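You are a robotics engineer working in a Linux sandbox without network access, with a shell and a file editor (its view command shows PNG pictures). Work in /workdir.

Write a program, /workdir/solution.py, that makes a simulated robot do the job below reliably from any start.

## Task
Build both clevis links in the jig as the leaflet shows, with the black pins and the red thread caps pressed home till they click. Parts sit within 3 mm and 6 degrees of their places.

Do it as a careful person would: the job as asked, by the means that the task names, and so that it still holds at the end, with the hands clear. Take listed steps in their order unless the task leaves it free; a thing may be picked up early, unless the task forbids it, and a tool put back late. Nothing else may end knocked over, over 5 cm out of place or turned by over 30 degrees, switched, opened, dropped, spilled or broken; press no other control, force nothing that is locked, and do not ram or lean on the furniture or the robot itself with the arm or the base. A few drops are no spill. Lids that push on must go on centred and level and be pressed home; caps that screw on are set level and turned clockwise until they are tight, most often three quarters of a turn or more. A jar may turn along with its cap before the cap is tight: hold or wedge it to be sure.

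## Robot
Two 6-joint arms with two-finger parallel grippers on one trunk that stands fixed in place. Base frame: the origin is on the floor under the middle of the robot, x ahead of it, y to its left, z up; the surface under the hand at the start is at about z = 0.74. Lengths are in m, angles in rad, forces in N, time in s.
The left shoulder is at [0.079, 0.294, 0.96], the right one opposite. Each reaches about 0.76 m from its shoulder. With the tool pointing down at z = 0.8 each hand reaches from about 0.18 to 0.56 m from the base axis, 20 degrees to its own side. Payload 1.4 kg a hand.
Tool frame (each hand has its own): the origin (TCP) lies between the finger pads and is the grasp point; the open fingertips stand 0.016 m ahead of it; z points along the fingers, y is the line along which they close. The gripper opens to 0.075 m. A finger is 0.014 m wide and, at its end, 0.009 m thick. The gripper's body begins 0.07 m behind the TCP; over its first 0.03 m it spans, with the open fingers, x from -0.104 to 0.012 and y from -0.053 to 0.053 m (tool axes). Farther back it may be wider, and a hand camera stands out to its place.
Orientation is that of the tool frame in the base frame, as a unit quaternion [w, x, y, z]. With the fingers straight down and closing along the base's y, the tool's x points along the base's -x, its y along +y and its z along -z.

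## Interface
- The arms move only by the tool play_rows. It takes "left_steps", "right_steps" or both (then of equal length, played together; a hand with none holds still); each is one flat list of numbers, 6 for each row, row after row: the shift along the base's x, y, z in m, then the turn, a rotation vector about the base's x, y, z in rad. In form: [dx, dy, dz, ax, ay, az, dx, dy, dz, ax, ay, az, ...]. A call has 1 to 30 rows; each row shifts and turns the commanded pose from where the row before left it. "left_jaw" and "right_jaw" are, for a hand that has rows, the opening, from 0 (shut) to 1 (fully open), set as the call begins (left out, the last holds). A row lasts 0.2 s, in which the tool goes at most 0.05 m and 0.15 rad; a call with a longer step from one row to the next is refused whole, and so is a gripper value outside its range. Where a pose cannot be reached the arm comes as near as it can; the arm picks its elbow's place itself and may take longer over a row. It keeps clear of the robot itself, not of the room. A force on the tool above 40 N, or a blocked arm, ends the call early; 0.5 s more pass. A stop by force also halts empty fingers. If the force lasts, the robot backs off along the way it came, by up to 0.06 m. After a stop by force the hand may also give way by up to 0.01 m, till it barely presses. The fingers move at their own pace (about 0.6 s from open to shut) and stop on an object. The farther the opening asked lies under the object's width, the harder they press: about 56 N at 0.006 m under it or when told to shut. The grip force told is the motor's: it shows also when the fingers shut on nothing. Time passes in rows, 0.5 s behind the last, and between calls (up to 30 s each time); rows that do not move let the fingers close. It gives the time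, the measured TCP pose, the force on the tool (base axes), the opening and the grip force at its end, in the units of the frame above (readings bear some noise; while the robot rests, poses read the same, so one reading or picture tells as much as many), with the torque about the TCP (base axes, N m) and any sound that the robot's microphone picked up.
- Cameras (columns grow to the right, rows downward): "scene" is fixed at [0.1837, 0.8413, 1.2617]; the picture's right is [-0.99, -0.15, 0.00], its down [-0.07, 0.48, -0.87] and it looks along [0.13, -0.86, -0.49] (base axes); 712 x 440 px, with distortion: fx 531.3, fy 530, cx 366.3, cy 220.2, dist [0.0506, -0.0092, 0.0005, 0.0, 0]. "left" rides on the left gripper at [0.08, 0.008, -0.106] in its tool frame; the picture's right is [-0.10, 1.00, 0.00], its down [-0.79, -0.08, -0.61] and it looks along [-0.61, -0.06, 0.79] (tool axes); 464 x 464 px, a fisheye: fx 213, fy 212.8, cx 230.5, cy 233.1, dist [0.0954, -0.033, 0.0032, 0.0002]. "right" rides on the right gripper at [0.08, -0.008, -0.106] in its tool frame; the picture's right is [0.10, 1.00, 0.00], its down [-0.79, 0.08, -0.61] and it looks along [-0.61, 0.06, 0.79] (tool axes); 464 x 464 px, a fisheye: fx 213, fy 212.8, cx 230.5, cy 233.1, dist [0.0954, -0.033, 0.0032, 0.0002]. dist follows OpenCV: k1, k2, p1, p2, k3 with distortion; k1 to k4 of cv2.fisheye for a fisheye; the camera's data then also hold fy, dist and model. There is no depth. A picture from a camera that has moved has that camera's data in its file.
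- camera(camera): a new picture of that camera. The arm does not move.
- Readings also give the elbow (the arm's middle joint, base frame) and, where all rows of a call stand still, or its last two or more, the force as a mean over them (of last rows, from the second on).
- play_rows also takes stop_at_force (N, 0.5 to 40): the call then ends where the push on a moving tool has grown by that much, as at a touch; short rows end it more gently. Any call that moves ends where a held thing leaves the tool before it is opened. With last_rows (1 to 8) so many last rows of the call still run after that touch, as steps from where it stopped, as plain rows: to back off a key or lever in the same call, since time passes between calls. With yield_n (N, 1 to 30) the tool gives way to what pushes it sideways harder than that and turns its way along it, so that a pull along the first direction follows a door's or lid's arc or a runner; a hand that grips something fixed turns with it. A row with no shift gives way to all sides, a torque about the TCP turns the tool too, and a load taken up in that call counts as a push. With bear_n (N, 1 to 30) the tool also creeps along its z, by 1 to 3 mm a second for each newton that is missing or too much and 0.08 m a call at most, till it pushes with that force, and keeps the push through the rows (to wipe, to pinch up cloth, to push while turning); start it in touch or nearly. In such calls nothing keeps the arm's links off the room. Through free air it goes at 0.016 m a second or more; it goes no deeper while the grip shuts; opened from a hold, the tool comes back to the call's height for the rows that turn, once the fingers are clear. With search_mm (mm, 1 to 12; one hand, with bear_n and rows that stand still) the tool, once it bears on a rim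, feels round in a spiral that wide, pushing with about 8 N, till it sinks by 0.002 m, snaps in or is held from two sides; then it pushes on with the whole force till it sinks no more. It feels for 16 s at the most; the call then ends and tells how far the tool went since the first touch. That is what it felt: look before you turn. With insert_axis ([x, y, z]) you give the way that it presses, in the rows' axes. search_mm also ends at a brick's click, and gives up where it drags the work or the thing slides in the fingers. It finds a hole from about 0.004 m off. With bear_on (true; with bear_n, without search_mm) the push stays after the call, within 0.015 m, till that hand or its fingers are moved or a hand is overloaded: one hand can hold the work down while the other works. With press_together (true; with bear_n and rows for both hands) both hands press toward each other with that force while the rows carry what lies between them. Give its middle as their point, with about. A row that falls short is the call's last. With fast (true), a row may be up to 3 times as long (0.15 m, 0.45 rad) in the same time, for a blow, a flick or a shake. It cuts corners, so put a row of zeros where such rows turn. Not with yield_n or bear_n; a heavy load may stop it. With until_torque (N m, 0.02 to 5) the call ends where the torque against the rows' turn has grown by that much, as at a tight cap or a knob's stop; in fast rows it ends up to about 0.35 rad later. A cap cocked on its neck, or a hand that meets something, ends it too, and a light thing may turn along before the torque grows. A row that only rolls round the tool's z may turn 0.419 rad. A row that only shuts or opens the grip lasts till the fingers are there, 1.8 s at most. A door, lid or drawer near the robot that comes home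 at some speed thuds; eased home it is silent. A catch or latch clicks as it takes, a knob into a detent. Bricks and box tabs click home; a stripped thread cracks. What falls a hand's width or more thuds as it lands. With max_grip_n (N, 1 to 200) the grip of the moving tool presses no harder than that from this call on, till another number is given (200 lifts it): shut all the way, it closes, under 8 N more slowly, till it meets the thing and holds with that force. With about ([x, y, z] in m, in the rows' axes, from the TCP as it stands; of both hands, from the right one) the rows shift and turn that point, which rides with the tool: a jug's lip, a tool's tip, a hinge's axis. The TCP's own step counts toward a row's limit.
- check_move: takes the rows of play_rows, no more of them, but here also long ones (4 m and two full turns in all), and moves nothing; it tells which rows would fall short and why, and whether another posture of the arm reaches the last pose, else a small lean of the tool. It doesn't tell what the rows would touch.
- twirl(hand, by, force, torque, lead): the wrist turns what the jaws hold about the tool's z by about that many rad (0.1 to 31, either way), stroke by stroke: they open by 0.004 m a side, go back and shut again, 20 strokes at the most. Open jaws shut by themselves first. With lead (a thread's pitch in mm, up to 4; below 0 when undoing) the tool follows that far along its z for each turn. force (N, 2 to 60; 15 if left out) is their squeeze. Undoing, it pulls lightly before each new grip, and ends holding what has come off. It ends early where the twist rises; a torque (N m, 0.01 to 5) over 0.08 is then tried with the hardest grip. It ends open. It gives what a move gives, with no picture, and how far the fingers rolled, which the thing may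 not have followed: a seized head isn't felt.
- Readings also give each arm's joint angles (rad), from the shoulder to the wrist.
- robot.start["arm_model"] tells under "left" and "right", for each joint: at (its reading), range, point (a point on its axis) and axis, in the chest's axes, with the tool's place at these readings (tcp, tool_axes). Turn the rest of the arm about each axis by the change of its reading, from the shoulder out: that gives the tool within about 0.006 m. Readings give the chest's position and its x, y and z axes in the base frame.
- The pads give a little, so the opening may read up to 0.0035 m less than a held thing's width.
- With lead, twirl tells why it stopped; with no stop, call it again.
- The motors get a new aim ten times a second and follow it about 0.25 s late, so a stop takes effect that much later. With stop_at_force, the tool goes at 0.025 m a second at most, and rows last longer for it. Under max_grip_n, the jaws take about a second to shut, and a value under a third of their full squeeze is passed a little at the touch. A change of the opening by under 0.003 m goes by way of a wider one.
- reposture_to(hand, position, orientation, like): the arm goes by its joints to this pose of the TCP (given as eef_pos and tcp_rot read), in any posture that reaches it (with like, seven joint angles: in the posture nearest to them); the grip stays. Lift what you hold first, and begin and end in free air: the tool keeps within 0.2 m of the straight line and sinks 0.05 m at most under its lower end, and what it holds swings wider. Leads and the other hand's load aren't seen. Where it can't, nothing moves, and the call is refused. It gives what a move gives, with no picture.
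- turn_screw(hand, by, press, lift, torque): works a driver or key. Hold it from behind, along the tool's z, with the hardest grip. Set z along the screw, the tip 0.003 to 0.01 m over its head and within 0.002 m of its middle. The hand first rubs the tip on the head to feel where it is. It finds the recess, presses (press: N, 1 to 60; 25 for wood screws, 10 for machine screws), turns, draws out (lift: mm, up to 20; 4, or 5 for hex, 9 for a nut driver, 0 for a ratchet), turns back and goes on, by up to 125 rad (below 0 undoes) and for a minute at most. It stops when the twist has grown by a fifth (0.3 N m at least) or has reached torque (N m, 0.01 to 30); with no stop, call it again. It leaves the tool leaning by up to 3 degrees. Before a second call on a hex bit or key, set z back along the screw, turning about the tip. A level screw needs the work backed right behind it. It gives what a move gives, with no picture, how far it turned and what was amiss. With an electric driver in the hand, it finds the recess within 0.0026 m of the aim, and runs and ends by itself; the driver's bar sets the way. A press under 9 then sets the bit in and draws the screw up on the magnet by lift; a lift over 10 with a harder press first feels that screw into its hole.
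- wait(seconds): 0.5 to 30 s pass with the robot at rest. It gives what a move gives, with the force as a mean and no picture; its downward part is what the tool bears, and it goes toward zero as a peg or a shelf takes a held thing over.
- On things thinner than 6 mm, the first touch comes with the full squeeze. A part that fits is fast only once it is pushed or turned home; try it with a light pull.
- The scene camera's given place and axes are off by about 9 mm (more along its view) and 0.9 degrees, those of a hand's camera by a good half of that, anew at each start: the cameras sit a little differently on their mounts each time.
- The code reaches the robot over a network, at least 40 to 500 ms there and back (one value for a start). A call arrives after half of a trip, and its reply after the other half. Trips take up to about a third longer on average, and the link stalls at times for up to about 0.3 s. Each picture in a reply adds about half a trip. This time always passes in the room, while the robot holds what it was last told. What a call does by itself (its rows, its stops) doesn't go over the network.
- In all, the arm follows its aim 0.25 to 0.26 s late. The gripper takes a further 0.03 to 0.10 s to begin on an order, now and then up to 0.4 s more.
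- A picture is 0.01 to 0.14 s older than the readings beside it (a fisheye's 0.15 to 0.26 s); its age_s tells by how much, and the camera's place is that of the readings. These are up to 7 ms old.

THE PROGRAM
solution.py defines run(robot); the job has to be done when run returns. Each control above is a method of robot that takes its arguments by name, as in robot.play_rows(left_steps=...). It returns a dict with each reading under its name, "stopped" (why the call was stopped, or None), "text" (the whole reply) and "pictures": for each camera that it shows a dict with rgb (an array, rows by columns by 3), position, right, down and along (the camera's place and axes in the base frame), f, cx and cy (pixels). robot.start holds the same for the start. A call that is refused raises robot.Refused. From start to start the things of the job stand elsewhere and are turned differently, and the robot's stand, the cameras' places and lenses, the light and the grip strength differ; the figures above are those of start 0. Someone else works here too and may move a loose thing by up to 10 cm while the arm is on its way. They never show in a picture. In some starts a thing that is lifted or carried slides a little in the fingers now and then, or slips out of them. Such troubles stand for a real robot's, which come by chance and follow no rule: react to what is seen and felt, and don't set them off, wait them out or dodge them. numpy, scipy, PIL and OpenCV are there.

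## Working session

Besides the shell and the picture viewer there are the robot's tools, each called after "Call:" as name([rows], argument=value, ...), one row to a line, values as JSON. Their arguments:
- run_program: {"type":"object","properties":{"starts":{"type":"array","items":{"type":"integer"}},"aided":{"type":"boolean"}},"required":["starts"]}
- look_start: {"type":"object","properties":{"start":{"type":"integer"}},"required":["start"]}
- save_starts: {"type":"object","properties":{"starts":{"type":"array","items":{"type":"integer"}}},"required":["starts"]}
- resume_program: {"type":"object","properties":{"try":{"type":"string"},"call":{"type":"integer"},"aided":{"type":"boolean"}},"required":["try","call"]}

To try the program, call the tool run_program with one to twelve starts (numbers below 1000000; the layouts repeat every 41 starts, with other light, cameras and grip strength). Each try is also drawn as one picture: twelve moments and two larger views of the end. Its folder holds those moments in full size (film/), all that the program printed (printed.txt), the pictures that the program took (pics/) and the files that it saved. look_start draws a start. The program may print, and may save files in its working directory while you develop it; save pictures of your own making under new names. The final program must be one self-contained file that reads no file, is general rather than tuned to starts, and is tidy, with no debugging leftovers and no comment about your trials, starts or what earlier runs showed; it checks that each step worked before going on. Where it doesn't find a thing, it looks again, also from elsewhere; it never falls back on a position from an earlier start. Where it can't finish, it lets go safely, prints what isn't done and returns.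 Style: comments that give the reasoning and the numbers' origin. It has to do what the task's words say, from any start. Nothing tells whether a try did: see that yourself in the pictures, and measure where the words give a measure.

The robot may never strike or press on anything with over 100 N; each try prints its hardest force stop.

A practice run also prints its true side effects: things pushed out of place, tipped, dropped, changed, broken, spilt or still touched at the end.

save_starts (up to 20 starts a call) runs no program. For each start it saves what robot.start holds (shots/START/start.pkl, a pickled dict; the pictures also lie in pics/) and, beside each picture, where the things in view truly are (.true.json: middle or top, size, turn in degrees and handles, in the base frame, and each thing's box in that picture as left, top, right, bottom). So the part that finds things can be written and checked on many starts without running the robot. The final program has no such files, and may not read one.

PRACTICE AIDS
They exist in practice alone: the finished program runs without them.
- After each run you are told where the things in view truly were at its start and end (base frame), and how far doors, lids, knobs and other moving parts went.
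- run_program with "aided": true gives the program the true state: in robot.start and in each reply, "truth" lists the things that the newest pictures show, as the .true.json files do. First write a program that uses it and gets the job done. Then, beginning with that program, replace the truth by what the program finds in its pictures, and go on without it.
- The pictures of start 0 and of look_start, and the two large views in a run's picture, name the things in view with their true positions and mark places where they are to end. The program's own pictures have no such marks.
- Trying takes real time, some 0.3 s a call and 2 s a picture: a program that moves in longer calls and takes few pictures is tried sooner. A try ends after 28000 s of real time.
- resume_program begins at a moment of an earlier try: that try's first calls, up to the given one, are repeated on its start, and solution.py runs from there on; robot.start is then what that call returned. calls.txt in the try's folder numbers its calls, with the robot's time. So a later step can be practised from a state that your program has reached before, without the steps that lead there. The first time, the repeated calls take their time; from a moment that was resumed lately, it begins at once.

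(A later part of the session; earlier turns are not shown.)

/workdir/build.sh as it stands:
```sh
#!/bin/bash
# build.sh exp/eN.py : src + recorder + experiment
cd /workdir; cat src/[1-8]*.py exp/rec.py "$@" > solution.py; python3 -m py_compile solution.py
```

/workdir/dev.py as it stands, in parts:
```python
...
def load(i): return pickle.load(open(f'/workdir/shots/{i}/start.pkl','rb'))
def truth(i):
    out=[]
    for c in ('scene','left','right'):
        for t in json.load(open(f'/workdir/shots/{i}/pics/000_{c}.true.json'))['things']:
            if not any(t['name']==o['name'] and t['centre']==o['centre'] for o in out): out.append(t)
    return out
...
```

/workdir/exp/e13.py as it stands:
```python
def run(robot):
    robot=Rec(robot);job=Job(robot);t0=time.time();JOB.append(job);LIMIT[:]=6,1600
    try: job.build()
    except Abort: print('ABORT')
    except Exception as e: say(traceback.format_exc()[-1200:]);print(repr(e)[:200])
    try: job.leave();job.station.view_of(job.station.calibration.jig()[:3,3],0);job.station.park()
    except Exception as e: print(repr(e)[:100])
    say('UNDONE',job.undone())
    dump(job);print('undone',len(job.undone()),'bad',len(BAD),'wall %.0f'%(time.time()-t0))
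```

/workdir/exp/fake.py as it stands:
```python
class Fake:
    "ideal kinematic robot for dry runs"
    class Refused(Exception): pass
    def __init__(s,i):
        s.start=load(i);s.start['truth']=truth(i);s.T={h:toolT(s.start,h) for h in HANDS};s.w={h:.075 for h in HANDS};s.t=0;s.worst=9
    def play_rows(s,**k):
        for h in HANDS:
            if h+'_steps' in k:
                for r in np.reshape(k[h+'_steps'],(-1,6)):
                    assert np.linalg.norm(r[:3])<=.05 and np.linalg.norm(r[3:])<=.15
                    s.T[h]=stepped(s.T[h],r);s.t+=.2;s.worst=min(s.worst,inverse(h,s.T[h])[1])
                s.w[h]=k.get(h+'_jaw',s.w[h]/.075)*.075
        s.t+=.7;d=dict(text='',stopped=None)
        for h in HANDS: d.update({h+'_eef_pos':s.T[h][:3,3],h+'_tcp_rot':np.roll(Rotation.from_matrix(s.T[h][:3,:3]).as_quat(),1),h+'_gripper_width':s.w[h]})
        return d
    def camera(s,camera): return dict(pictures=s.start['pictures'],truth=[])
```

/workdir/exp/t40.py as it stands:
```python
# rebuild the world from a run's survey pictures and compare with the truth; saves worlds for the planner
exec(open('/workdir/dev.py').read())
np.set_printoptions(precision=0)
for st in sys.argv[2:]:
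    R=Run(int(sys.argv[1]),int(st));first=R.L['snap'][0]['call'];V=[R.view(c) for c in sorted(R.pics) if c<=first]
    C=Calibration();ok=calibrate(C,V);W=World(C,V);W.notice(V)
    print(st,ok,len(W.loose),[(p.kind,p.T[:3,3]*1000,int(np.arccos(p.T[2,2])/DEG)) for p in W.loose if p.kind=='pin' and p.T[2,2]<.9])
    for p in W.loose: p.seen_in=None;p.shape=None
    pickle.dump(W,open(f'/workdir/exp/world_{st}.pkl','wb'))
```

```bash
cd /workdir; export OMP_NUM_THREADS=1; (python3 exp/t40.py 17 12 16 20 > /tmp/a1 2>&1 &  python3 exp/t40.py 17 8 4 27 > /tmp/a2 2>&1; wait); cat /tmp/a1 /tmp/a2; cat exp/mock.py | head -60
```

```text
12 True 18 [('pin', array([ 508., -353.,  749.]), 91)]
16 True 17 []
20 True 18 [('pin', array([639., -44., 757.]), 84)]
8 True 18 []
4 True 18 []
27 True 18 []
exec(open('/workdir/dev.py').read());exec(open('/workdir/exp/fake.py').read());exec(open('/workdir/exp/rec.py').read().split('REC=')[0])
st=int(sys.argv[1]);P=float(sys.argv[2]);rng=np.random.default_rng(st);CNT={}
def say(*a):
    CNT[a[0].split()[0]]=CNT.get(a[0].split()[0],0)+1
    if len(sys.argv)>3 and a[0] in('MOVE','PUSH','TROUBLE','NO MOVE','STUCK','TROUBLE again'): print(*a)
class F(Fake):
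    def play_rows(s,**k):
        d=super().play_rows(**k);f=job.fitter
        for h in HANDS:
            if k.get(h+'_jaw')==0 and f and sys._getframe(3).f_code.co_name=='pick': s.w[h]=d[h+'_gripper_width']=f.move.width-.001
        if sys._getframe(3).f_code.co_name=='press' and rng.random()<.5-4*P: d['heard']='snap'
        if rng.random()<P: d['stopped']='mock'
        return d
r=F(st);job=Job(r);W=pickle.load(open(f'/workdir/exp/world_{st}.pkl','rb')) if os.path.exists(f'/workdir/exp/world_{st}.pkl') else pickle.load(open('/workdir/exp/worlds.pkl','rb'))[st];W.hints={k:[] for k in SHAPES};S=job.station;S.world=W;S.calibration.__dict__.update(W.calibration.__dict__);W.calibration=S.calibration
W.loose=[Part(p.kind,p.T) for p in W.loose];TRUE=list(W.loose)
S.look_round=lambda:S.park()
def fit(view,shape,T,cov,screens=(),trials=0): return Fit(T,cov,.9 if rng.random()>10*P else .1,300,.8)
def notice(views,window=None):
    for p in TRUE:
        if p not in W.loose and p not in W.seated.values() and not(job.fitter.load and job.fitter.part is p): W.loose.append(p)
    for p in W.loose: p.seen_in=views[0]
W.notice=notice
t0=time.time();job.build();job.leave();print(st,'undone',job.undone(),'sim %.0f cpu %.0f'%(r.t,time.time()-t0),CNT)
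```

```bash
cd /workdir; export OMP_NUM_THREADS=1; sed -i 's/def notice(views,window=None)/def notice(views,window=None,dropped=None)/' exp/mock.py; (python3 exp/mock.py 11 0.0 > /tmp/a1 2>&1 &  python3 exp/mock.py 14 0.004 > /tmp/a2 2>&1; wait); tail -5 /tmp/a1 /tmp/a2; ls exp/world_*
```

```text
exp/world_12.pkl
exp/world_16.pkl
exp/world_20.pkl
exp/world_27.pkl
exp/world_4.pkl
exp/world_8.pkltail: option used in invalid context -- 5
```

```bash
cd /workdir; cat /tmp/a1 /tmp/a2 | tail -n 20
```

```text
11 undone [] sim 899 cpu 31 {'MOVE': 18, 'lookout': 18, 'first': 18, 'hover': 36, 'settle': 46, 'width': 18, 'held': 60, 'jig': 73, 'line_up': 28, 'advance': 41, 'press': 30, 'SEATED': 10, 'HOME': 18, 'base': 62, 'GAUGE': 12, 'PUSH': 5}
14 undone [('fork', 'green', -1), ('pin', 'green', -1), ('cap', 'green', -1)] sim 1286 cpu 55 {'MOVE': 15, 'lookout': 15, 'first': 15, 'hover': 30, 'settle': 40, 'width': 15, 'held': 45, 'jig': 61, 'line_up': 22, 'advance': 32, 'press': 22, 'SEATED': 10, 'HOME': 15, 'base': 49, 'GAUGE': 10, 'PUSH': 4, 'NO': 9, 'search': 158, 'TROUBLE': 2, 'SLID?': 2}
```

```bash
cd /workdir; export OMP_NUM_THREADS=1; python3 - <<'EOF'
exec(open('/workdir/dev.py').read())
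W=pickle.load(open('/workdir/exp/worlds.pkl','rb'))[14]
print(len(W.loose),[(p.kind,p.T[:3,3]*1000) for p in W.loose if p.kind=='fork'])
print([(t['name'],t['centre']) for t in truth(14) if 'steel' in t['name']])
EOF
./build.sh exp/e13.py; python3 -c "import solution"; rm -rf src_019; cp -r src src_019
```

```text
18 [('fork', array([274.58, 358.53, 751.27])), ('fork', array([292.07, 237.5 , 751.72])), ('fork', array([362.25, 290.86, 751.38])), ('fork', array([187.86, 306.23, 751.68]))]
[('steel clevis fork', [0.183, 0.327, 0.752]), ('steel clevis fork', [0.296, 0.261, 0.752]), ('steel clevis fork', [0.366, 0.313, 0.752]), ('steel clevis fork', [0.296, 0.377, 0.752])]
```

```bash
cd /workdir; export OMP_NUM_THREADS=1; cat exp/t22.py | head -30; python3 exp/mock.py 14 0 v 2>&1 | grep -v "^PUSH" | cut -c1-170 | head -30
```

```text
import time;t0=time.time()
exec(open('/workdir/dev.py').read());print('load',time.time()-t0,{k:len(g.G) for k,g in GRIPS.items()})
def ypr(T):
    R=T[:3,:3];y=R[:,1];yaw=np.arctan2(-y[0],y[1]);M=rot(2,-yaw)@R;roll=np.arctan2(M[2,1],M[1,1]);M=rot(0,-roll)@M
    return '%d/%d/%d'%tuple(np.round(np.degrees([yaw,roll,np.arctan2(M[0,2],-M[2,2])])))
def dry(W,verbose=3.6):
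    active='left';out=[];tot=0
    for kind in ('blue','green','bush','fork','pin','cap'):
        seats=[(kind,kind,0)] if kind in NESTS else [(kind,n,e) for n in NESTS for e in(1,-1)]
        for it in range(12):
            parts=[p for p in W.loose if p.kind==kind]
            if not seats or not parts: break
            m=Planner(W,kind).choose(parts,seats,active)
            if m is None: out.append(f'{kind} FAIL {[p.T[:3,3].round(2).tolist() for p in parts]} {seats}');break
            active=m.hand;g=Grips([(m.G,m.width,0)]);c,t=grip_costs(W.calibration,W.room(m.part),m.hand,kind,m.place.way,g,False);T=m.place.way[-1]@TURNS[kind][t[0]]@m.G;tot+=1
            if m.cost>verbose: out.append(f'{kind}{m.goal.seat[1][0]}{m.goal.seat[2]:+d} {m.hand[0]} {m.cost:.1f} w{m.width*1e3:.0f} {m.part.T[0,3]:.2f},{m.part.T[1,3]:.2f} {ypr(m.part.T@m.G)}>{ypr(T)}'+('' if m.place.seat else ' via %.2f,%.2f,%.3f'%tuple(m.place.way[-1][:3,3])))
            if m.place.seat: W.loose.remove(m.part);m.part.T=seat_pose(*m.place.seat);W.seated[m.place.seat]=m.part;seats.remove(m.place.seat)
            else: m.part.T=m.place.way[-1]
    return tot,out
if __name__=='__main__':
  WW=pickle.load(open('/workdir/exp/worlds.pkl','rb'))
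  for st in map(int,sys.argv[1:]):
    W=WW[st];W.loose=[Part(p.kind,p.T) for p in W.loose];t0=time.time();n,out=dry(W);print(st,'jig',W.calibration.x[48:50],n,'moves %.0fs'%(time.time()-t0));print(*['    '+o for o in out],sep='\n')
MOVE ('blue', 'blue', 0) right cost 0.0 w18 [0.35 0.06 0.74] 93/-1/1 direct
MOVE ('green', 'green', 0) left cost 3.2 w25 [0.46 0.06 0.74] -135/1/1 direct
MOVE ('bush', 'blue', -1) right cost 0.3 w20 [ 0.31 -0.33  0.75] -70/0/0 direct
MOVE ('bush', 'blue', 1) right cost 0.0 w20 [ 0.48 -0.32  0.75] 10/0/0 direct
MOVE ('bush', 'green', -1) right cost 0.0 w20 [ 0.55 -0.23  0.75] -60/0/0 direct
MOVE ('bush', 'green', 1) right cost 0.5 w20 [ 0.19 -0.17  0.75] -20/0/-10 direct
MOVE ('fork', 'blue', -1) left cost 0.3 w24 [0.36 0.29 0.75] 100/0/-1 direct
MOVE ('fork', 'blue', 1) left cost 0.0 w24 [0.29 0.24 0.75] -81/0/1 direct
MOVE ('fork', 'green', 1) left cost 1.3 w70 [0.27 0.36 0.75] -35/0/-15 direct
NO MOVE fork [('fork', 'green', -1)] [array([[-0.51, -0.86, -0.01,  0.19],
       [ 0.86, -0.51,  0.  ,  0.31],
       [-0.01, -0.01,  1.  ,  0.75]])]
NO MOVE fork [('fork', 'green', -1)] [array([[-0.51, -0.86, -0.01,  0.19],
       [ 0.86, -0.51,  0.  ,  0.31],
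       [-0.01, -0.01,  1.  ,  0.75]])]
NO MOVE fork [('fork', 'green', -1)] [array([[-0.51, -0.86, -0.01,  0.19],
       [ 0.86, -0.51,  0.  ,  0.31],
       [-0.01, -0.01,  1.  ,  0.75]])]
NO MOVE fork [('fork', 'green', -1)] [array([[-0.51, -0.86, -0.01,  0.19],
       [ 0.86, -0.51,  0.  ,  0.31],
       [-0.01, -0.01,  1.  ,  0.75]])]
NO MOVE fork [('fork', 'green', -1)] [array([[-0.51, -0.86, -0.01,  0.19],
       [ 0.86, -0.51,  0.  ,  0.31],
       [-0.01, -0.01,  1.  ,  0.75]])]
NO MOVE fork [('fork', 'green', -1)] [array([[-0.51, -0.86, -0.01,  0.19],
       [ 0.86, -0.51,  0.  ,  0.31],
       [-0.01, -0.01,  1.  ,  0.75]])]
MOVE ('pin', 'blue', 1) left cost 0.0 w17 [ 0.24 -0.13  0.76] -30/0/0 direct
MOVE ('pin', 'blue', -1) left cost 0.1 w17 [ 0.42 -0.08  0.76] -150/0/-9 direct
MOVE ('pin', 'green', 1) right cost 0.3 w17 [ 0.4  -0.41  0.76] 10/0/0 direct
```

Call:
run_program(starts=[3,7,11,12,14,16,19,20], aided=true)

```text
start 3: the program ran to its end; ended at 1526 s after 805 calls; force stops 0; side effects: none; picture: runs/019_start3/film.png
truly, at the start (base frame, m): blue link bar middle [0.537, 0.057, 0.745], turned -58.0 degrees; bronze bush middle [0.439, -0.2, 0.745], turned 27.0 degrees; steel clevis fork middle [0.332, 0.321, 0.752], turned 69.0 degrees; bronze bush middle [0.646, -0.042, 0.745], turned 75.0 degrees; steel clevis fork middle [0.402, 0.312, 0.752], turned 109.0 degrees; green link bar middle [0.636, 0.068, 0.745], turned -90.0 degrees; bronze bush middle [0.435, -0.15, 0.745], turned -61.0 degrees; steel clevis fork middle [0.464, 0.301, 0.752], turned 105.0 degrees; bronze bush middle [0.349, -0.205, 0.745], turned -5.0 degrees; steel clevis fork middle [0.592, 0.235, 0.752], turned 89.0 degrees; black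 lock pin middle [0.555, -0.065, 0.761], turned -19.0 degrees; red thread cap middle [0.5, -0.13, 0.754], turned -91.0 degrees; black lock pin middle [0.757, -0.221, 0.761], turned 70.0 degrees; red thread cap middle [0.499, -0.17, 0.754], turned -91.0 degrees; black lock pin middle [0.427, -0.3, 0.761], turned 176.0 degrees; red thread cap middle [0.498, -0.21, 0.754], turned -91.0 degrees
truly, at the end (base frame, m): blue link bar middle [0.435, 0.05, 0.763], turned -90.0 degrees; steel clevis fork middle [0.435, -0.033, 0.764], turned -89.0 degrees; steel clevis fork middle [0.355, 0.121, 0.764], turned 91.0 degrees; green link bar middle [0.355, 0.05, 0.763], turned -90.0 degrees; steel clevis fork middle [0.355, -0.021, 0.764], turned -90.0 degrees; steel clevis fork middle [0.435, 0.132, 0.764], turned 90.0 degrees; black lock pin middle [0.435, -0.01, 0.768], turned 0.0 degrees; red thread cap middle [0.435, 0.16, 0.764], turned -180.0 degrees; black lock pin middle [0.435, 0.11, 0.768], turned 69.0 degrees; red thread cap middle [0.355, -0.049, 0.764], turned 0.0 degrees; black lock pin middle [0.355, 0.002, 0.768], turned 127.0 degrees; red thread cap middle [0.354, 0.149, 0.764], turned -178.0 degrees; black lock pin middle [0.355, 0.098, 0.768], turned -161.0 degrees; red thread cap middle [0.436, -0.061, 0.764], turned 1.0 degrees; green plug middle [0.377, 0.59, 0.747], turned -90.0 degrees; wooden pin board middle [0.526, -0.19, 0.755], turned -92.0 degrees
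undone 0 bad 4 wall 2204

start 7: the program ran to its end; ended at 1451 s after 757 calls; force stops 0; side effects: none; picture: runs/019_start7/film.png
truly, at the start (base frame, m): blue link bar middle [0.5, -0.053, 0.745], turned -87.0 degrees; bronze bush middle [0.373, -0.239, 0.745], turned -162.0 degrees; steel clevis fork middle [0.251, 0.204, 0.752], turned 99.0 degrees; bronze bush middle [0.484, -0.391, 0.745], turned -144.0 degrees; steel clevis fork middle [0.487, 0.121, 0.752], turned 76.0 degrees; green link bar middle [0.555, 0.222, 0.745], turned -93.0 degrees; bronze bush middle [0.548, 0.083, 0.745], turned 111.0 degrees; steel clevis fork middle [0.311, 0.278, 0.752], turned 79.0 degrees; bronze bush middle [0.53, -0.36, 0.745], turned 52.0 degrees; steel clevis fork middle [0.42, 0.311, 0.752], turned 55.0 degrees; black lock pin middle [0.321, -0.37, 0.761], turned -62.0 degrees; red thread cap middle [0.487, -0.18, 0.754], turned -90.0 degrees; black lock pin middle [0.301, -0.186, 0.761], turned -24.0 degrees; red thread cap middle [0.487, -0.22, 0.754], turned -90.0 degrees; black lock pin middle [0.563, 0.002, 0.761], turned 105.0 degrees; red thread cap middle [0.487, -0.26, 0.754], turned -90.0 degrees
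truly, at the end (base frame, m): blue link bar middle [0.385, 0.0, 0.763], turned -90.0 degrees; bronze bush middle [0.305, -0.048, 0.764], turned 105.0 degrees; steel clevis fork middle [0.385, 0.082, 0.764], turned 90.0 degrees; steel clevis fork middle [0.306, 0.071, 0.764], turned 88.0 degrees; green link bar middle [0.305, 0.0, 0.763], turned 90.0 degrees; bronze bush middle [0.385, -0.06, 0.764], turned 70.0 degrees; steel clevis fork middle [0.385, -0.083, 0.764], turned -90.0 degrees; steel clevis fork middle [0.305, -0.071, 0.764], turned -83.0 degrees; black lock pin middle [0.305, 0.048, 0.768], turned 27.0 degrees; red thread cap middle [0.306, 0.099, 0.764], turned 179.0 degrees; black lock pin middle [0.385, -0.06, 0.768], turned -101.0 degrees; red thread cap middle [0.385, -0.111, 0.764], turned 0.0 degrees; black lock pin middle [0.385, 0.06, 0.768], turned -105.0 degrees; red thread cap middle [0.384, 0.111, 0.764], turned -179.0 degrees; black lock pin middle [0.305, -0.048, 0.768], turned 134.0 degrees; red thread cap middle [0.306, -0.099, 0.764], turned 1.0 degrees
undone 0 bad 1 wall 2236

start 11: the program ran to its end; ended at 1659 s after 923 calls; force stops 0; side effects: none; picture: runs/019_start11/film.png
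truly, at the start (base frame, m): blue link bar middle [0.368, 0.163, 0.745], turned -39.0 degrees; bronze bush middle [0.186, -0.116, 0.745], turned 149.0 degrees; steel clevis fork middle [0.213, 0.294, 0.752], turned 90.0 degrees; bronze bush middle [0.232, -0.335, 0.745], turned 99.0 degrees; steel clevis fork middle [0.259, 0.269, 0.752], turned 96.0 degrees; green link bar middle [0.492, 0.096, 0.745], turned -98.0 degrees; bronze bush middle [0.418, 0.008, 0.745], turned -117.0 degrees; steel clevis fork middle [0.328, 0.289, 0.752], turned 105.0 degrees; bronze bush middle [0.489, -0.33, 0.745], turned -82.0 degrees; steel clevis fork middle [0.499, 0.23, 0.752], turned 60.0 degrees; black lock pin middle [0.324, 0.078, 0.761], turned 63.0 degrees; red thread cap middle [0.368, -0.095, 0.754], turned -77.0 degrees; black lock pin middle [0.368, -0.012, 0.761], turned -17.0 degrees; red thread cap middle [0.377, -0.134, 0.754], turned -77.0 degrees; black lock pin middle [0.365, 0.03, 0.761], turned -96.0 degrees; red thread cap middle [0.386, -0.173, 0.754], turned -77.0 degrees
truly, at the end (base frame, m): blue link bar middle [0.285, 0.05, 0.763], turned -90.0 degrees; steel clevis fork middle [0.205, 0.121, 0.764], turned 95.0 degrees; steel clevis fork middle [0.285, 0.132, 0.764], turned 90.0 degrees; green link bar middle [0.205, 0.05, 0.763], turned 90.0 degrees; steel clevis fork middle [0.284, -0.033, 0.764], turned -91.0 degrees; bronze bush middle [0.285, 0.109, 0.764], turned 138.0 degrees; steel clevis fork middle [0.205, -0.02, 0.764], turned -91.0 degrees; black lock pin middle [0.205, 0.002, 0.768], turned 65.0 degrees; red thread cap middle [0.37, -0.096, 0.754], turned -78.0 degrees; black lock pin middle [0.205, 0.098, 0.768], turned 94.0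 degrees; red thread cap middle [0.378, -0.134, 0.754], turned -78.0 degrees; black lock pin middle [0.285, -0.01, 0.768], turned 175.0 degrees; red thread cap middle [0.387, -0.174, 0.754], turned -77.0 degrees; black lock pin middle [0.285, 0.11, 0.768], turned -149.0 degrees; red thread cap middle [0.284, -0.061, 0.764], turned -1.0 degrees; wooden pin board middle [0.41, -0.148, 0.755], turned -78.0 degrees
ABORT
undone 3 bad 5 wall 2593

start 12: the program ran to its end; ended at 1669 s after 902 calls; force stops 0; side effects: none; picture: runs/019_start12/film.png
truly, at the start (base frame, m): blue link bar middle [0.409, -0.112, 0.745], turned -118.0 degrees; bronze bush middle [0.192, -0.123, 0.745], turned -82.0 degrees; steel clevis fork middle [0.269, 0.184, 0.752], turned 78.0 degrees; bronze bush middle [0.21, -0.286, 0.745], turned -51.0 degrees; steel clevis fork middle [0.336, 0.17, 0.752], turned 102.0 degrees; green link bar middle [0.433, 0.08, 0.745], turned 132.0 degrees; bronze bush middle [0.515, -0.422, 0.745], turned 80.0 degrees; steel clevis fork middle [0.418, 0.197, 0.752], turned 81.0 degrees; bronze bush middle [0.357, -0.347, 0.745], turned 170.0 degrees; steel clevis fork middle [0.474, 0.237, 0.752], turned 95.0 degrees; black lock pin middle [0.257, -0.283, 0.761], turned -85.0 degrees; red thread cap middle [0.413, -0.223, 0.754], turned -90.0 degrees; black lock pin middle [0.509, -0.347, 0.75], turned 91.0 degrees; red thread cap middle [0.413, -0.263, 0.754], turned -90.0 degrees; black lock pin middle [0.242, -0.405, 0.761], turned 12.0 degrees; red thread cap middle [0.413, -0.303, 0.754], turned -90.0 degrees
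truly, at the end (base frame, m): blue link bar middle [0.335, -0.05, 0.763], turned -90.0 degrees; steel clevis fork middle [0.256, 0.021, 0.764], turned 88.0 degrees; steel clevis fork middle [0.335, 0.032, 0.764], turned 90.0 degrees; green link bar middle [0.255, -0.05, 0.763], turned 90.0 degrees; steel clevis fork middle [0.335, -0.133, 0.764], turned -90.0 degrees; steel clevis fork middle [0.254, -0.12, 0.764], turned -90.0 degrees; black lock pin middle [0.335, 0.01, 0.768], turned -131.0 degrees; red thread cap middle [0.334, 0.061, 0.764], turned -179.0 degrees; black lock pin middle [0.255, -0.002, 0.768], turned -32.0 degrees; red thread cap middle [0.412, 0.005, 0.748], turned 91.0 degrees; black lock pin middle [0.335, -0.11, 0.768], turned 22.0 degrees; red thread cap middle [0.335, -0.161, 0.764], turned 0.0 degrees; black lock pin middle [0.255, -0.098, 0.768], turned 130.0 degrees; red thread cap middle [0.254, -0.149, 0.764], turned -1.0 degrees; green plug middle [0.277, 0.49, 0.747], turned -90.0 degrees; wooden pin board middle [0.44, -0.283, 0.755], turned -90.0 degrees
ABORT
undone 1 bad 4 wall 2647

start 14: the program ran to its end; ended at 1081 s after 428 calls; force stops 0; side effects: none; picture: runs/019_start14/film.png
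truly, at the start (base frame, m): blue link bar middle [0.354, 0.059, 0.745], turned -88.0 degrees; bronze bush middle [0.194, -0.175, 0.745], turned -2.0 degrees; steel clevis fork middle [0.183, 0.327, 0.752], turned 120.0 degrees; bronze bush middle [0.56, -0.227, 0.745], turned -19.0 degrees; steel clevis fork middle [0.296, 0.261, 0.752], turned 98.0 degrees; green link bar middle [0.463, 0.056, 0.745], turned 80.0 degrees; bronze bush middle [0.318, -0.331, 0.745], turned 149.0 degrees; steel clevis fork middle [0.366, 0.313, 0.752], turned 100.0 degrees; bronze bush middle [0.488, -0.324, 0.745], turned 177.0 degrees; steel clevis fork middle [0.296, 0.377, 0.752], turned 54.0 degrees; black lock pin middle [0.321, -0.223, 0.761], turned 140.0 degrees; red thread cap middle [0.387, -0.13, 0.754], turned -90.0 degrees; black lock pin middle [0.248, -0.129, 0.761], turned 111.0 degrees; red thread cap middle [0.387, -0.17, 0.754], turned -90.0 degrees; black lock pin middle [0.427, -0.073, 0.761], turned -52.0 degrees; red thread cap middle [0.387, -0.21, 0.754], turned -90.0 degrees
truly, at the end (base frame, m): blue link bar middle [0.285, 0.05, 0.763], turned -92.0 degrees; bronze bush middle [0.205, 0.098, 0.764], turned -22.0 degrees; steel clevis fork middle [0.183, 0.327, 0.752], turned 120.0 degrees; bronze bush middle [0.205, 0.002, 0.764], turned 11.0 degrees; steel clevis fork middle [0.296, 0.261, 0.752], turned 98.0 degrees; green link bar middle [0.205, 0.05, 0.763], turned 90.0 degrees; bronze bush middle [0.283, -0.01, 0.764], turned 167.0 degrees; steel clevis fork middle [0.366, 0.313, 0.752], turned 100.0 degrees; bronze bush middle [0.287, 0.11, 0.764], turned -92.0 degrees; steel clevis fork middle [0.296, 0.377, 0.752], turned 54.0 degrees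; black lock pin middle [0.321, -0.223, 0.761], turned 140.0 degrees; red thread cap middle [0.387, -0.13, 0.754], turned -90.0 degrees; black lock pin middle [0.248, -0.129, 0.761], turned 111.0 degrees; red thread cap middle [0.387, -0.17, 0.754], turned -90.0 degrees; black lock pin middle [0.427, -0.073, 0.761], turned -52.0 degrees; red thread cap middle [0.387, -0.21, 0.754], turned -90.0 degrees
ABORT
undone 13 bad 7 wall 1695

start 16: the program ran to its end; ended at 1562 s after 747 calls; force stops 0; side effects: none; picture: runs/019_start16/film.png
truly, at the start (base frame, m): blue link bar middle [0.523, -0.012, 0.745], turned -74.0 degrees; bronze bush middle [0.37, -0.229, 0.745], turned -146.0 degrees; steel clevis fork middle [0.297, 0.275, 0.752], turned 107.0 degrees; bronze bush middle [0.429, -0.308, 0.745], turned 76.0 degrees; steel clevis fork middle [0.365, 0.197, 0.752], turned 92.0 degrees; green link bar middle [0.546, 0.325, 0.745], turned 121.0 degrees; bronze bush middle [0.601, 0.034, 0.745], turned 78.0 degrees; steel clevis fork middle [0.449, 0.24, 0.752], turned 82.0 degrees; bronze bush middle [0.378, -0.297, 0.745], turned -74.0 degrees; steel clevis fork middle [0.462, 0.133, 0.752], turned 93.0 degrees; black lock pin middle [0.44, 0.007, 0.761], turned 177.0 degrees; red thread cap middle [0.51, -0.134, 0.754], turned -95.0 degrees; black lock pin middle [0.504, -0.237, 0.754], turned 56.0 degrees; red thread cap middle [0.506, -0.174, 0.754], turned -95.0 degrees; black lock pin middle [0.454, -0.06, 0.761], turned -113.0 degrees; red thread cap middle [0.503, -0.213, 0.754], turned -95.0 degrees
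truly, at the end (base frame, m): blue link bar middle [0.385, 0.0, 0.763], turned -90.0 degrees; steel clevis fork middle [0.305, 0.071, 0.764], turned 91.0 degrees; steel clevis fork middle [0.305, -0.071, 0.764], turned -93.0 degrees; green link bar middle [0.305, 0.0, 0.763], turned 90.0 degrees; steel clevis fork middle [0.385, -0.083, 0.764], turned -91.0 degrees; steel clevis fork middle [0.385, 0.082, 0.764], turned 96.0 degrees; black lock pin middle [0.305, 0.048, 0.768], turned -35.0 degrees; red thread cap middle [0.385, -0.111, 0.764], turned -1.0 degrees; black lock pin middle [0.385, -0.06, 0.768], turned -74.0 degrees; red thread cap middle [0.304, -0.099, 0.764], turned -2.0 degrees; black lock pin middle [0.305, -0.048, 0.768], turned -143.0 degrees; red thread cap middle [0.304, 0.099, 0.764], turned -179.0 degrees; black lock pin middle [0.385, 0.06, 0.768], turned -130.0 degrees; red thread cap middle [0.385, 0.111, 0.764], turned 180.0 degrees; wooden pin board middle [0.532, -0.197, 0.755], turned -95.0 degrees; green air hose middle [0.455, 0.565, 0.743]
undone 0 bad 0 wall 2354

start 19: the program ran to its end; ended at 1616 s after 910 calls; force stops 0; side effects: none; picture: runs/019_start19/film.png
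truly, at the start (base frame, m): blue link bar middle [0.563, -0.073, 0.745], turned -3.0 degrees; bronze bush middle [0.332, -0.235, 0.745], turned -154.0 degrees; steel clevis fork middle [0.366, 0.26, 0.752], turned 106.0 degrees; bronze bush middle [0.389, -0.29, 0.745], turned 104.0 degrees; steel clevis fork middle [0.511, 0.15, 0.752], turned 108.0 degrees; green link bar middle [0.612, 0.162, 0.745], turned -101.0 degrees; bronze bush middle [0.526, 0.01, 0.745], turned 106.0 degrees; steel clevis fork middle [0.493, 0.259, 0.752], turned 85.0 degrees; bronze bush middle [0.31, -0.169, 0.745], turned 16.0 degrees; steel clevis fork middle [0.544, 0.268, 0.752], turned 101.0 degrees; black lock pin middle [0.493, -0.166, 0.761], turned -22.0 degrees; red thread cap middle [0.555, -0.236, 0.754], turned -113.0 degrees; black lock pin middle [0.634, 0.05, 0.761], turned -117.0 degrees; red thread cap middle [0.539, -0.273, 0.754], turned -113.0 degrees; black lock pin middle [0.671, -0.035, 0.761], turned -147.0 degrees; red thread cap middle [0.523, -0.31, 0.754], turned -113.0 degrees
truly, at the end (base frame, m): blue link bar middle [0.435, 0.0, 0.763], turned 90.0 degrees; steel clevis fork middle [0.435, 0.083, 0.764], turned 90.0 degrees; steel clevis fork middle [0.356, 0.071, 0.764], turned 90.0 degrees; green link bar middle [0.355, 0.0, 0.763], turned -90.0 degrees; steel clevis fork middle [0.435, -0.082, 0.764], turned -89.0 degrees; steel clevis fork middle [0.355, -0.071, 0.764], turned -90.0 degrees; black lock pin middle [0.355, 0.048, 0.768], turned 65.0 degrees; red thread cap middle [0.555, -0.236, 0.754], turned -113.0 degrees; black lock pin middle [0.435, -0.06, 0.768], turned 82.0 degrees; red thread cap middle [0.539, -0.273, 0.754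], turned -113.0 degrees; black lock pin middle [0.435, 0.06, 0.768], turned 81.0 degrees; red thread cap middle [0.436, -0.111, 0.764], turned 1.0 degrees; black lock pin middle [0.355, -0.048, 0.768], turned -132.0 degrees; red thread cap middle [0.508, -0.346, 0.754], turned -113.0 degrees; wooden pin board middle [0.557, -0.302, 0.755], turned -113.0 degrees
ABORT
undone 3 bad 3 wall 2465

start 20: the program ran to its end; ended at 1171 s after 672 calls; force stops 0; side effects: none; picture: runs/019_start20/film.png
truly, at the start (base frame, m): blue link bar middle [0.451, 0.407, 0.745], turned 20.0 degrees; bronze bush middle [0.553, -0.3, 0.745], turned -39.0 degrees; steel clevis fork middle [0.351, 0.291, 0.752], turned 111.0 degrees; bronze bush middle [0.373, -0.272, 0.745], turned 176.0 degrees; steel clevis fork middle [0.438, 0.274, 0.752], turned 92.0 degrees; green link bar middle [0.634, 0.012, 0.745], turned 91.0 degrees; bronze bush middle [0.664, -0.221, 0.745], turned 132.0 degrees; steel clevis fork middle [0.499, 0.26, 0.752], turned 82.0 degrees; bronze bush middle [0.438, -0.249, 0.745], turned 163.0 degrees; steel clevis fork middle [0.58, 0.198, 0.752], turned 84.0 degrees; black lock pin middle [0.552, 0.123, 0.761], turned 20.0 degrees; red thread cap middle [0.552, -0.108, 0.754], turned -97.0 degrees; black lock pin middle [0.4, -0.176, 0.761], turned 83.0 degrees; red thread cap middle [0.547, -0.148, 0.754], turned -97.0 degrees; black lock pin middle [0.648, -0.035, 0.754], turned -91.0 degrees; red thread cap middle [0.542, -0.187, 0.754], turned -97.0 degrees
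truly, at the end (base frame, m): blue link bar middle [0.435, 0.05, 0.763], turned -90.0 degrees; steel clevis fork middle [0.355, 0.12, 0.764], turned 90.0 degrees; steel clevis fork middle [0.435, 0.132, 0.764], turned 89.0 degrees; green link bar middle [0.355, 0.05, 0.763], turned 90.0 degrees; steel clevis fork middle [0.435, -0.034, 0.764], turned -99.0 degrees; steel clevis fork middle [0.355, -0.021, 0.764], turned -90.0 degrees; black lock pin middle [0.435, 0.11, 0.768], turned 169.0 degrees; red thread cap middle [0.355, 0.149, 0.764], turned 180.0 degrees; black lock pin middle [0.355, 0.098, 0.768], turned -19.0 degrees; red thread cap middle [0.355, -0.049, 0.764], turned 0.0 degrees; black lock pin middle [0.355, 0.002, 0.768], turned 130.0 degrees; red thread cap middle [0.436, 0.161, 0.764], turned 179.0 degrees; black lock pin middle [0.435, -0.01, 0.768], turned 136.0 degrees; red thread cap middle [0.436, -0.062, 0.764], turned 1.0 degrees; green plug middle [0.377, 0.59, 0.747], turned -90.0 degrees
undone 0 bad 0 wall 1912
```

```bash
cd /workdir; for s in 3 7 11 12 14 16 19 20; do echo == $s; grep -E "TROUBLE|STUCK|NO MOVE|REPLAN|Traceback|SLID" runs/019_start$s/log.txt | cut -c1-130; echo blocked $(grep -c BLOCKED runs/019_start$s/log.txt) moves $(grep -c " MOVE" runs/019_start$s/log.txt) search $(grep -c " search" runs/019_start$s/log.txt); done
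```

```text
== 3
  44  100 TROUBLE the fingers do not get down to the blue
 176  338 TROUBLE the fingers did not get the bush
 192  366 SLID? [ -2.01 -0.7 4.75 1.9 -10.79 0.06] m0.59>0.50 s0.43>0.50
 200  379 SLID? [-1.21 0.24 0.96 -0.05 -3.86 -0.16] m0.70>0.73 s0.66>0.66
 225  426 SLID? [-0.3 0.23 0.87 -1.01 -4.67 0.97] m0.58>0.62 s0.50>0.51
 227  431 SLID? [-0.67 0.06 1.35 -0.58 -4.05 0.53] m0.52>0.54 s0.49>0.50
 530  985 TROUBLE the fingers do not get down to the pin
 549 1022 TROUBLE the fingers do not get down to the pin
 671 1247 SLID? [ 0.14 0.16 0.28 -0.1 1.04 0.59] m0.58>0.60 s0.45>0.46
blocked 0 moves 25 search 4
== 7
 110  217 SLID? [ 0.07 -0.08 -0.26 -0.52 -1.39 -0.5 ] m0.79>0.79 s0.59>0.58
 142  272 SLID? [-1.11 0. 1.17 -0.29 -6.21 0.24] m0.73>0.76 s0.53>0.53
 193  366 TROUBLE the fingers do not get down to the bush
 333  628 REPLAN
 662 1254 SLID? [-0.69 -0. 0.29 -0.01 4.69 -0.03] m0.75>0.80 s0.57>0.56
 674 1272 SLID? [-0.02 0.03 0.36 0.02 3.21 -0.67] m0.77>0.81 s0.56>0.56
 746 1428 SLID? [-0.04 0.02 -0.42 0.05 1.73 0.49] m0.84>0.93 s0.52>0.52
blocked 6 moves 22 search 2
== 11
  91  181 TROUBLE the right arm was stopped: stopped in row 3 (right hand): the held thing left the tool; the commanded pose is no
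 107  221 TROUBLE the fingers did not get the green
 628 1092 NO MOVE pin [('pin', 'green', -1)] []
 813 1466 TROUBLE the cap does not go in
 909 1631 TROUBLE the cap does not go in
blocked 25 moves 21 search 14
== 12
 386  647 REPLAN
 453  836 REPLAN
 474  899 SLID? [-0. 0. -0. 0. 0. -0.] m0.00>0.00 s0.00>0.00
 474  899 TROUBLE the pin does not lie in the fingers as it should
 549 1036 NO MOVE pin [('pin', 'blue', 1)] [array([[ 0.05, 0.92, 0.39, 0.26], [-0.11, 0.4 , -0.91, -0.31], [-0.99, -0. , 0.12, 0.7
 641 1211 TROUBLE the fingers do not get down to the cap
 657 1235 SLID? [-0.19 0.01 -0.11 0.47 -5.2 0.1 ] m0.57>0.70 s0.44>0.48
 675 1263 SLID? [-1.17 0.09 0.87 -0.19 -4.28 -0.63] m0.69>0.81 s0.53>0.53
 679 1270 SLID? [-1.05 0.14 0.88 -0.37 -5.21 -0.26] m0.73>0.90 s0.54>0.56
 685 1279 SLID? [-1.02 0.07 0.92 -0.35 -5.03 0.06] m0.72>0.87 s0.55>0.54
 729 1348 SLID? [-0.65 0.06 0.47 -0.03 -4.08 -0.37] m0.68>0.77 s0.49>0.49
 747 1376 TROUBLE the cap does not go in
 774 1423 SLID? [-0.68 0.39 0.04 -0.56 0.81 -1.05] m0.53>0.60 s0.42>0.41
blocked 11 moves 28 search 11
== 14
 215  375 STUCK ('bush', 'green', -1) 4.76
 248  427 NO MOVE bush [('bush', 'green', -1)] [array([[ 1. , -0. , -0. , 0.2 ], [-0. , 1. , -0.01, 0. ], [ 0. , 0.01, 1. , 0.77]]
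 256  455 NO MOVE bush [('bush', 'green', -1)] []
 308  661 NO MOVE bush [('bush', 'green', -1)] []
 341  784 TROUBLE again the right arm fell short of a pose
 374  899 TROUBLE again the right arm fell short of a pose
 424 1067 NO MOVE bush [('bush', 'green', -1)] []
blocked 0 moves 10 search 85
== 16
  89  193 REPLAN
 141  294 SLID? [ 1.49 0.07 -1.87 -0.32 2.5 -0.16] m0.68>0.73 s0.54>0.53
 143  297 SLID? [ 1.12 -0.03 -1.47 0.33 0.96 -0.16] m0.56>0.63 s0.51>0.50
 197  406 SLID? [-0.92 0.2 1.97 -0.37 -4.34 -0.31] m0.58>0.68 s0.45>0.47
 226  464 SLID? [ 1.04 0.35 -0.82 -0.94 3.07 -0.06] m0.69>0.80 s0.64>0.64
 434  883 REPLAN
 677 1423 SLID? [ 0.99 0.04 -1.41 0.73 2.95 -0.28] m0.71>0.80 s0.49>0.50
blocked 0 moves 23 search 2
== 19
  36   82 REPLAN
 104  198 SLID? [-1.81 0.23 2.73 -0.57 -8.27 0.09] m0.59>0.47 s0.51>0.56
 198  354 TROUBLE the bush does not go in
 309  554 SLID? [-0.72 0.4 0.26 -0.76 -2.05 -0.14] m0.72>0.70 s0.60>0.61
 321  575 TROUBLE the bush does not go in
 460  809 SLID? [-1.11 0.09 -0.99 -0.39 -4.79 0.24] m0.60>0.59 s0.49>0.52
 686 1213 TROUBLE the fingers do not get down to the pin
 873 1552 SLID? [ 0.94 -0.25 -1.2 0.02 1.62 2.96] m0.74>1.00 s0.67>0.66
blocked 21 moves 23 search 4
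== 20
 125  240 SLID? [ 0.33 0.1 -0.44 -1.57 -4.07 0.14] m0.57>0.63 s0.46>0.52
 193  340 SLID? [ 0.32 0.05 -0.65 -0.24 0.36 0.14] m0.68>0.70 s0.57>0.57
 214  378 SLID? [-0.09 0.08 0.84 -0.21 -4.62 -0.1 ] m0.58>0.55 s0.48>0.47
 241  423 SLID? [ 0.05 0.15 -0.36 -0.32 -1.57 -0.21] m0.72>0.73 s0.59>0.60
 356  614 REPLAN
blocked 1 moves 22 search 0
```

```bash
cd /workdir; cat lg lb; ./lg 19 11 700 815 'jig m|settle' | cut -c1-150
```

```text
#!/bin/bash
# lg run start [from to] [pattern to drop]
awk -v a=${3:-0} -v b=${4:-99999} '$1>=a && $1<=b' /workdir/runs/$(printf %03d $1)_start$2/log.txt | grep -v -E "TEXT \['stops so far: [^']*'\]" | grep -v -E "${5:- (held|jig|base|settle|carry|hover|width) }" | cut -c1-${W:-150}
#!/bin/bash
# lb run start : only what went badly, with the move it belongs to
grep -E " (MOVE|TROUBLE|STUCK|BLOCKED|REPLAN|NO MOVE|Traceback|search) " /workdir/runs/$(printf %03d $1)_start$2/log.txt | awk '$3=="MOVE"{m=$0;next} $3=="BLOCKED"{if(m){print m;m=""};b++;next} $3=="search"{if(m){print m;m=""};s++;next} {if(m){print m;m=""}; if(b||s)print "        blocked "b" search "s;b=0;s=0; print}' | sed "s/[(),']//g; s/  */ /g; s/the right arm was stopped//; s/the left arm was stopped//" | cut -c1-${W:-140}
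 700 1278 held [-0.04 -0.02 -0.05 -0.01 0.04 0.14] m1.00 s0.66 l48
 700 1278 base m0.00 l0 [ 0. 0. 0. 0. 0. -0.] fork
 700 1278 GAUGE gap -0.4 dip 0.82 [-0.83 0.26 -0.8 ]
 703 1282 held [ 0. 0. 0.04 -0. 0.06 -0.02] m1.00 s0.68 l48
 703 1282 base m0.00 l0 [ 0. 0. 0. -0. 0. -0.] fork
 703 1282 line_up [-0.32 -1.53 -1.05] [-0.37 -0.29 0.26]
 705 1285 held [ 0.05 0.07 0.02 0. 0.02 -0.09] m1.00 s0.69 l48
 705 1285 base m0.00 l0 [ 0. 0. 0. -0. 0. -0.] fork
 705 1285 line_up [-0.38 -0.35 -0.22] [-0.23 -0.17 0.15]
 706 1287 advance [ 0. 0. 12.] [-0.59 -1.45 12.39] []
 707 1289 advance [0. 0. 4.] [-0.25 -1.49 8.49] []
 708 1290 advance [0 0 2] [-0.25 -1.56 8.15] []
 709 1292 advance [0 0 2] [ 0.06 -1.55 8.13] []
 710 1293 advance [0 0 2] [-0.15 -1.95 8.15] []
 711 1295 press 5 [-1.73 -5.85 0.9 -1.24 0.42 -0.49] []
 712 1296 press 8 [-1.07 -4.89 0.97 -1.16 0.02 -0.08] []
 713 1298 press 11 [-1.11 -3.93 0.94 -0.84 0.03 -0.17] []
 716 1302 PUSH right 1/0/0 20.00
 718 1306 base m0.69 l280 [-0.58 0.08 -0. 0.05 0.04 -0.58] fork
 722 1316 TEXT ['heard: snap']
 725 1320 HOME ('cap', 'blue', -1)
 725 1320 MOVE ('cap', 'blue', 1) left cost 1.1 w16 [ 0.36 -0.09 0.76] 13/0/0 direct
 726 1324 lookout 13/0/0 parallax 43 steep 27
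 728 1327 rack m0.88 l393 [-0.05 -1.89 -0.03 1.38 0.87 0.33]
 728 1327 first [ 0.65 1.75 -0. -0.1 0.29 -0.19] True
 731 1331 hover [ 0.01 -0.34 -0.64 -0.09 0.23 -0.05] m0.88 s0.67 l118
 731 1331 hover [ 0.34 -2.24 -1.74 -0.12 0.27 0.34] m1.00 s0.72 l91
 735 1338 width 15.20 16.50 [-0.26 -0. -0.65 -0. 0.06 0. ]
 737 1340 held [ 1.71 -0.11 1. 0. 0.22 0.04] m0.60 s0.46 l41
 739 1345 held [ 0.14 0.05 0.16 -0. 0.06 -0.02] m1.00 s0.76 l46
 739 1345 base m0.00 l0 [ 0. 0. 0. -0. 0. 0.] fork
 742 1348 held [-0.03 -0.02 -0. -0. -0.03 -0.1 ] m1.00 s0.77 l45
 742 1348 base m0.00 l0 [ 0. 0. 0. -0. -0. -0.] fork
 742 1348 GAUGE gap -0.3 dip 0.81 [-0.88 0.45 -0.38]
 745 1353 held [ 0.04 -0.03 0.03 0. 0. 0.17] m1.00 s0.77 l47
 745 1353 base m0.00 l0 [ 0. 0. 0. -0. 0. 0.] fork
 745 1353 line_up [-1.33 1.39 1.09] [-0.11 0.04 -0.24]
 747 1356 held [ 0.01 0.03 0.06 -0. 0.03 -0.07] m1.00 s0.77 l47
 747 1356 base m0.00 l0 [ 0. 0. 0. -0. 0. -0.] fork
 747 1356 line_up [-0.69 -0.35 -0.06] [-0.04 0.06 0.25]
 748 1358 advance [ 0. 0. 12.] [-0.01 0.16 13.24] []
 749 1360 advance [0. 0. 4.] [ 0.1 1.04 10.76] []
 749 1360 BLOCKED [ 0.1 1.04 10.76] [ 1. 0.09 -0. ]
 750 1362 advance [ 0.1 1.04 24. ] [ 0.64 -0.04 21.04] []
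 752 1365 held [ 0.03 -0.01 -0.01 0. -0.03 0.04] m0.96 s0.77 l47
 752 1365 base m0.00 l0 [ 0. 0. 0. -0. 0. -0.] fork
 752 1365 line_up [-0.17 -0.21 -0.67] [-0.01 -0.08 -0.01]
 753 1367 advance [ 0. 0. 12.] [-0.23 0.62 14.19] []
 754 1369 advance [0. 0. 4.] [-0.39 1.01 10.52] []
 754 1369 BLOCKED [-0.39 1.01 10.52] [ 1. 0.09 -0. ]
 755 1371 advance [-0.39 1.01 24. ] [ 0.56 2.32 25.27] []
 757 1373 held [-0.02 0.01 -0.01 0. 0. -0.03] m1.00 s0.77 l47
 757 1373 base m0.00 l0 [ 0. 0. 0. -0. 0. -0.] fork
 757 1373 line_up [ 0.53 0.07 -0.6 ] [-0.09 -0.31 -0.01]
 758 1376 advance [-1. -0.09 12. ] [-0.97 0.53 12.29] []
 759 1377 advance [-1. -0.09 4. ] [-1.6 0.39 10.73] []
 759 1377 BLOCKED [-1.6 0.39 10.73] [ 1. 0.09 -0. ]
 760 1379 advance [-1.6 0.39 24. ] [ 0.18 1.24 25.05] []
 762 1382 held [-0.06 0. -0.07 -0.01 0.04 -0.05] m1.00 s0.76 l47
 762 1382 base m0.00 l0 [ 0. 0. 0. -0. -0. 0.] fork
 762 1382 line_up [0.25 1.22 0.99] [ 0.16 0.23 -0.15]
 764 1385 held [ 0.07 -0.01 0.1 0. -0.06 0.08] m1.00 s0.77 l47
 764 1385 base m0.00 l0 [ 0. 0. 0. -0. -0. 0.] fork
 764 1385 line_up [-0.63 -1.05 -0.87] [-0.1 -0.13 0.04]
 766 1389 held [-0.06 0.02 -0.1 -0. 0.11 -0.13] m1.00 s0.77 l47
 766 1389 base m0.00 l0 [ 0. 0. 0. -0. 0. -0.] fork
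 766 1389 line_up [0.77 0.06 0.72] [0.06 0.24 0.14]
 768 1392 held [ 0.06 -0.03 0.09 0. -0.08 0.12] m1.00 s0.78 l47
 768 1392 base m0.00 l0 [ 0. 0. 0. -0. 0. -0.] fork
 768 1392 line_up [-0.13 0.29 0.71] [-0.1 0.15 -0.18]
 769 1394 advance [ 1. 0.1 12. ] [ 1.05 1.08 19.94] []
 769 1394 BLOCKED [ 1.05 1.08 19.94] [ 1. 0.1 -0. ]
 770 1395 advance [ 1.05 1.08 24. ] [ 2.38 1.41 25.17] []
 773 1398 held [-0.04 0.02 -0.04 0. 0. 0.03] m1.00 s0.77 l47
 773 1398 base m0.00 l0 [ 0. 0. 0. -0. -0. -0.] fork
 773 1398 GAUGE gap -0.3 dip 0.82 [-0.33 0.13 -1.05]
 776 1402 held [ 0. -0.05 0.04 -0. -0.03 0.01] m1.00 s0.77 l47
 776 1402 base m0.00 l0 [ 0. 0. 0. -0. 0. 0.] fork
 776 1402 line_up [ 1.11 -0.27 -0.32] [-0.01 -0.03 0.06]
 778 1405 held [ 0.02 0.02 0.02 0. 0.05 -0.09] m1.00 s0.77 l47
 778 1405 base m0.00 l0 [ 0. 0. 0. -0. -0. -0.] fork
 778 1405 line_up [-0.63 0.17 -0.34] [-0.04 -0.12 -0.11]
 779 1408 advance [ 0. 0. 12.] [-0.1 0.54 14.39] []
 780 1410 advance [0. 0. 4.] [-0.2 1.15 10.97] []
 780 1410 BLOCKED [-0.2 1.15 10.97] [ 1. 0.09 -0. ]
 781 1412 advance [-0.2 1.15 24. ] [ 0.45 1.04 25.06] []
 783 1414 held [-0.01 0.01 0.05 -0. 0.05 -0.05] m1.00 s0.77 l47
 783 1414 base m0.00 l0 [ 0. 0. 0. -0. 0. -0.] fork
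 783 1414 line_up [-0.48 -0.54 0.64] [0.1 0.03 0.42]
 784 1417 advance [ 0.08 -0.9 12. ] [ 0.21 -0.22 14.62] []
 785 1418 advance [ 0.08 -0.9 4. ] [-0.53 0.59 11.17] []
 785 1418 BLOCKED [-0.53 0.59 11.17] [ 1. 0.09 -0. ]
 786 1420 advance [-0.53 0.59 24. ] [ 0.69 1.13 24.86] []
 788 1423 held [ 0.01 -0.02 -0.02 -0. -0.04 0.08] m1.00 s0.77 l47
 788 1423 base m0.00 l0 [ 0. 0. 0. -0. -0. 0.] fork
 788 1423 line_up [ 1.62 -0.11 -0.09] [-0.06 0.03 -0.13]
 790 1426 held [-0.01 -0.04 -0.03 0. -0.1 0.1 ] m1.00 s0.78 l47
 790 1426 base m0.00 l0 [ 0. 0. 0. -0. -0. -0.] fork
 790 1426 line_up [ 0.91 0.12 -0.09] [-0.16 -0.03 -0.19]
 792 1430 held [-0.01 0.05 -0.01 0. 0.07 -0.11] m1.00 s0.78 l47
 792 1430 base m0.00 l0 [ 0. 0. 0. -0. -0. -0.] fork
 792 1430 line_up [-0.49 0.29 1.05] [ 0.13 0.11 -0.09]
 793 1432 advance [-0.09 0.9 12. ] [-0.03 1.36 12.66] []
 794 1434 advance [-0.09 0.9 4. ] [-0.75 1.84 10.93] []
 794 1434 BLOCKED [-0.75 1.84 10.93] [ 1. 0.09 -0. ]
 795 1436 advance [-0.75 1.84 24. ] [-0.16 2.01 24.19] []
 797 1439 held [ 0.02 0. -0.01 -0. 0.04 -0.06] m1.00 s0.77 l47
 797 1439 base m0.00 l0 [ 0. 0. 0. -0. 0. 0.] fork
 797 1439 line_up [ 0.21 0.79 -0.05] [ 0.11 -0. 0.23]
 799 1442 held [-0. 0.02 0. 0. -0.03 0.09] m1.00 s0.78 l47
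 799 1442 base m0.00 l0 [ 0. 0. 0. -0. -0. -0.] fork
 799 1442 line_up [-0.42 0.05 -0.16] [ 0.04 0.19 -0.28]
 800 1444 advance [-1.99 -0.17 12. ] [-1.34 0.67 15.18] []
 801 1446 advance [-1.99 -0.17 4. ] [-1.51 1.05 11.21] []
 801 1446 BLOCKED [-1.51 1.05 11.21] [ 1. 0.08 -0. ]
 802 1448 advance [-1.51 1.05 24. ] [-0.23 1.61 24.06] []
 804 1451 held [-0.01 -0.01 0.07 -0. 0.05 -0.07] m1.00 s0.77 l47
 804 1451 base m0.00 l0 [ 0. 0. 0. -0. 0. 0.] fork
 804 1451 line_up [ 0.44 0.34 -0.88] [-0.1 -0.1 -0.11]
 805 1453 advance [ 1.99 0.17 12. ] [ 1.38 2.82 20.1 ] []
 805 1453 BLOCKED [ 1.38 2.82 20.1 ] [ 1. 0.09 -0. ]
 806 1454 advance [ 1.38 2.82 24. ] [ 1.36 3.14 24.65] []
 808 1457 held [-0.01 -0.01 -0.06 -0. -0.06 0.03] m1.00 s0.77 l47
 808 1457 base m0.00 l0 [ 0. 0. 0. -0. 0. 0.] fork
 808 1457 line_up [-1. -0.23 0.19] [-0.13 -0.2 0.19]
 810 1460 held [ 0.03 -0.01 0.04 0. 0.07 -0.01] m1.00 s0.79 l47
 810 1460 base m0.00 l0 [ 0. 0. 0. -0. 0. -0.] fork
 810 1460 line_up [0.44 0.01 0.22] [ 0.09 -0.1 0.12]
 811 1463 advance [ 0. 0. 12.] [-0.06 0.11 13.84] []
 812 1464 advance [0. 0. 4.] [-0.47 0.19 10.93] []
 812 1464 BLOCKED [-0.47 0.19 10.93] [ 1. 0.09 -0. ]
 813 1466 advance [-0.47 0.19 24. ] [ 0.8 1.45 25.38] []
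 813 1466 TROUBLE the cap does not go in
```

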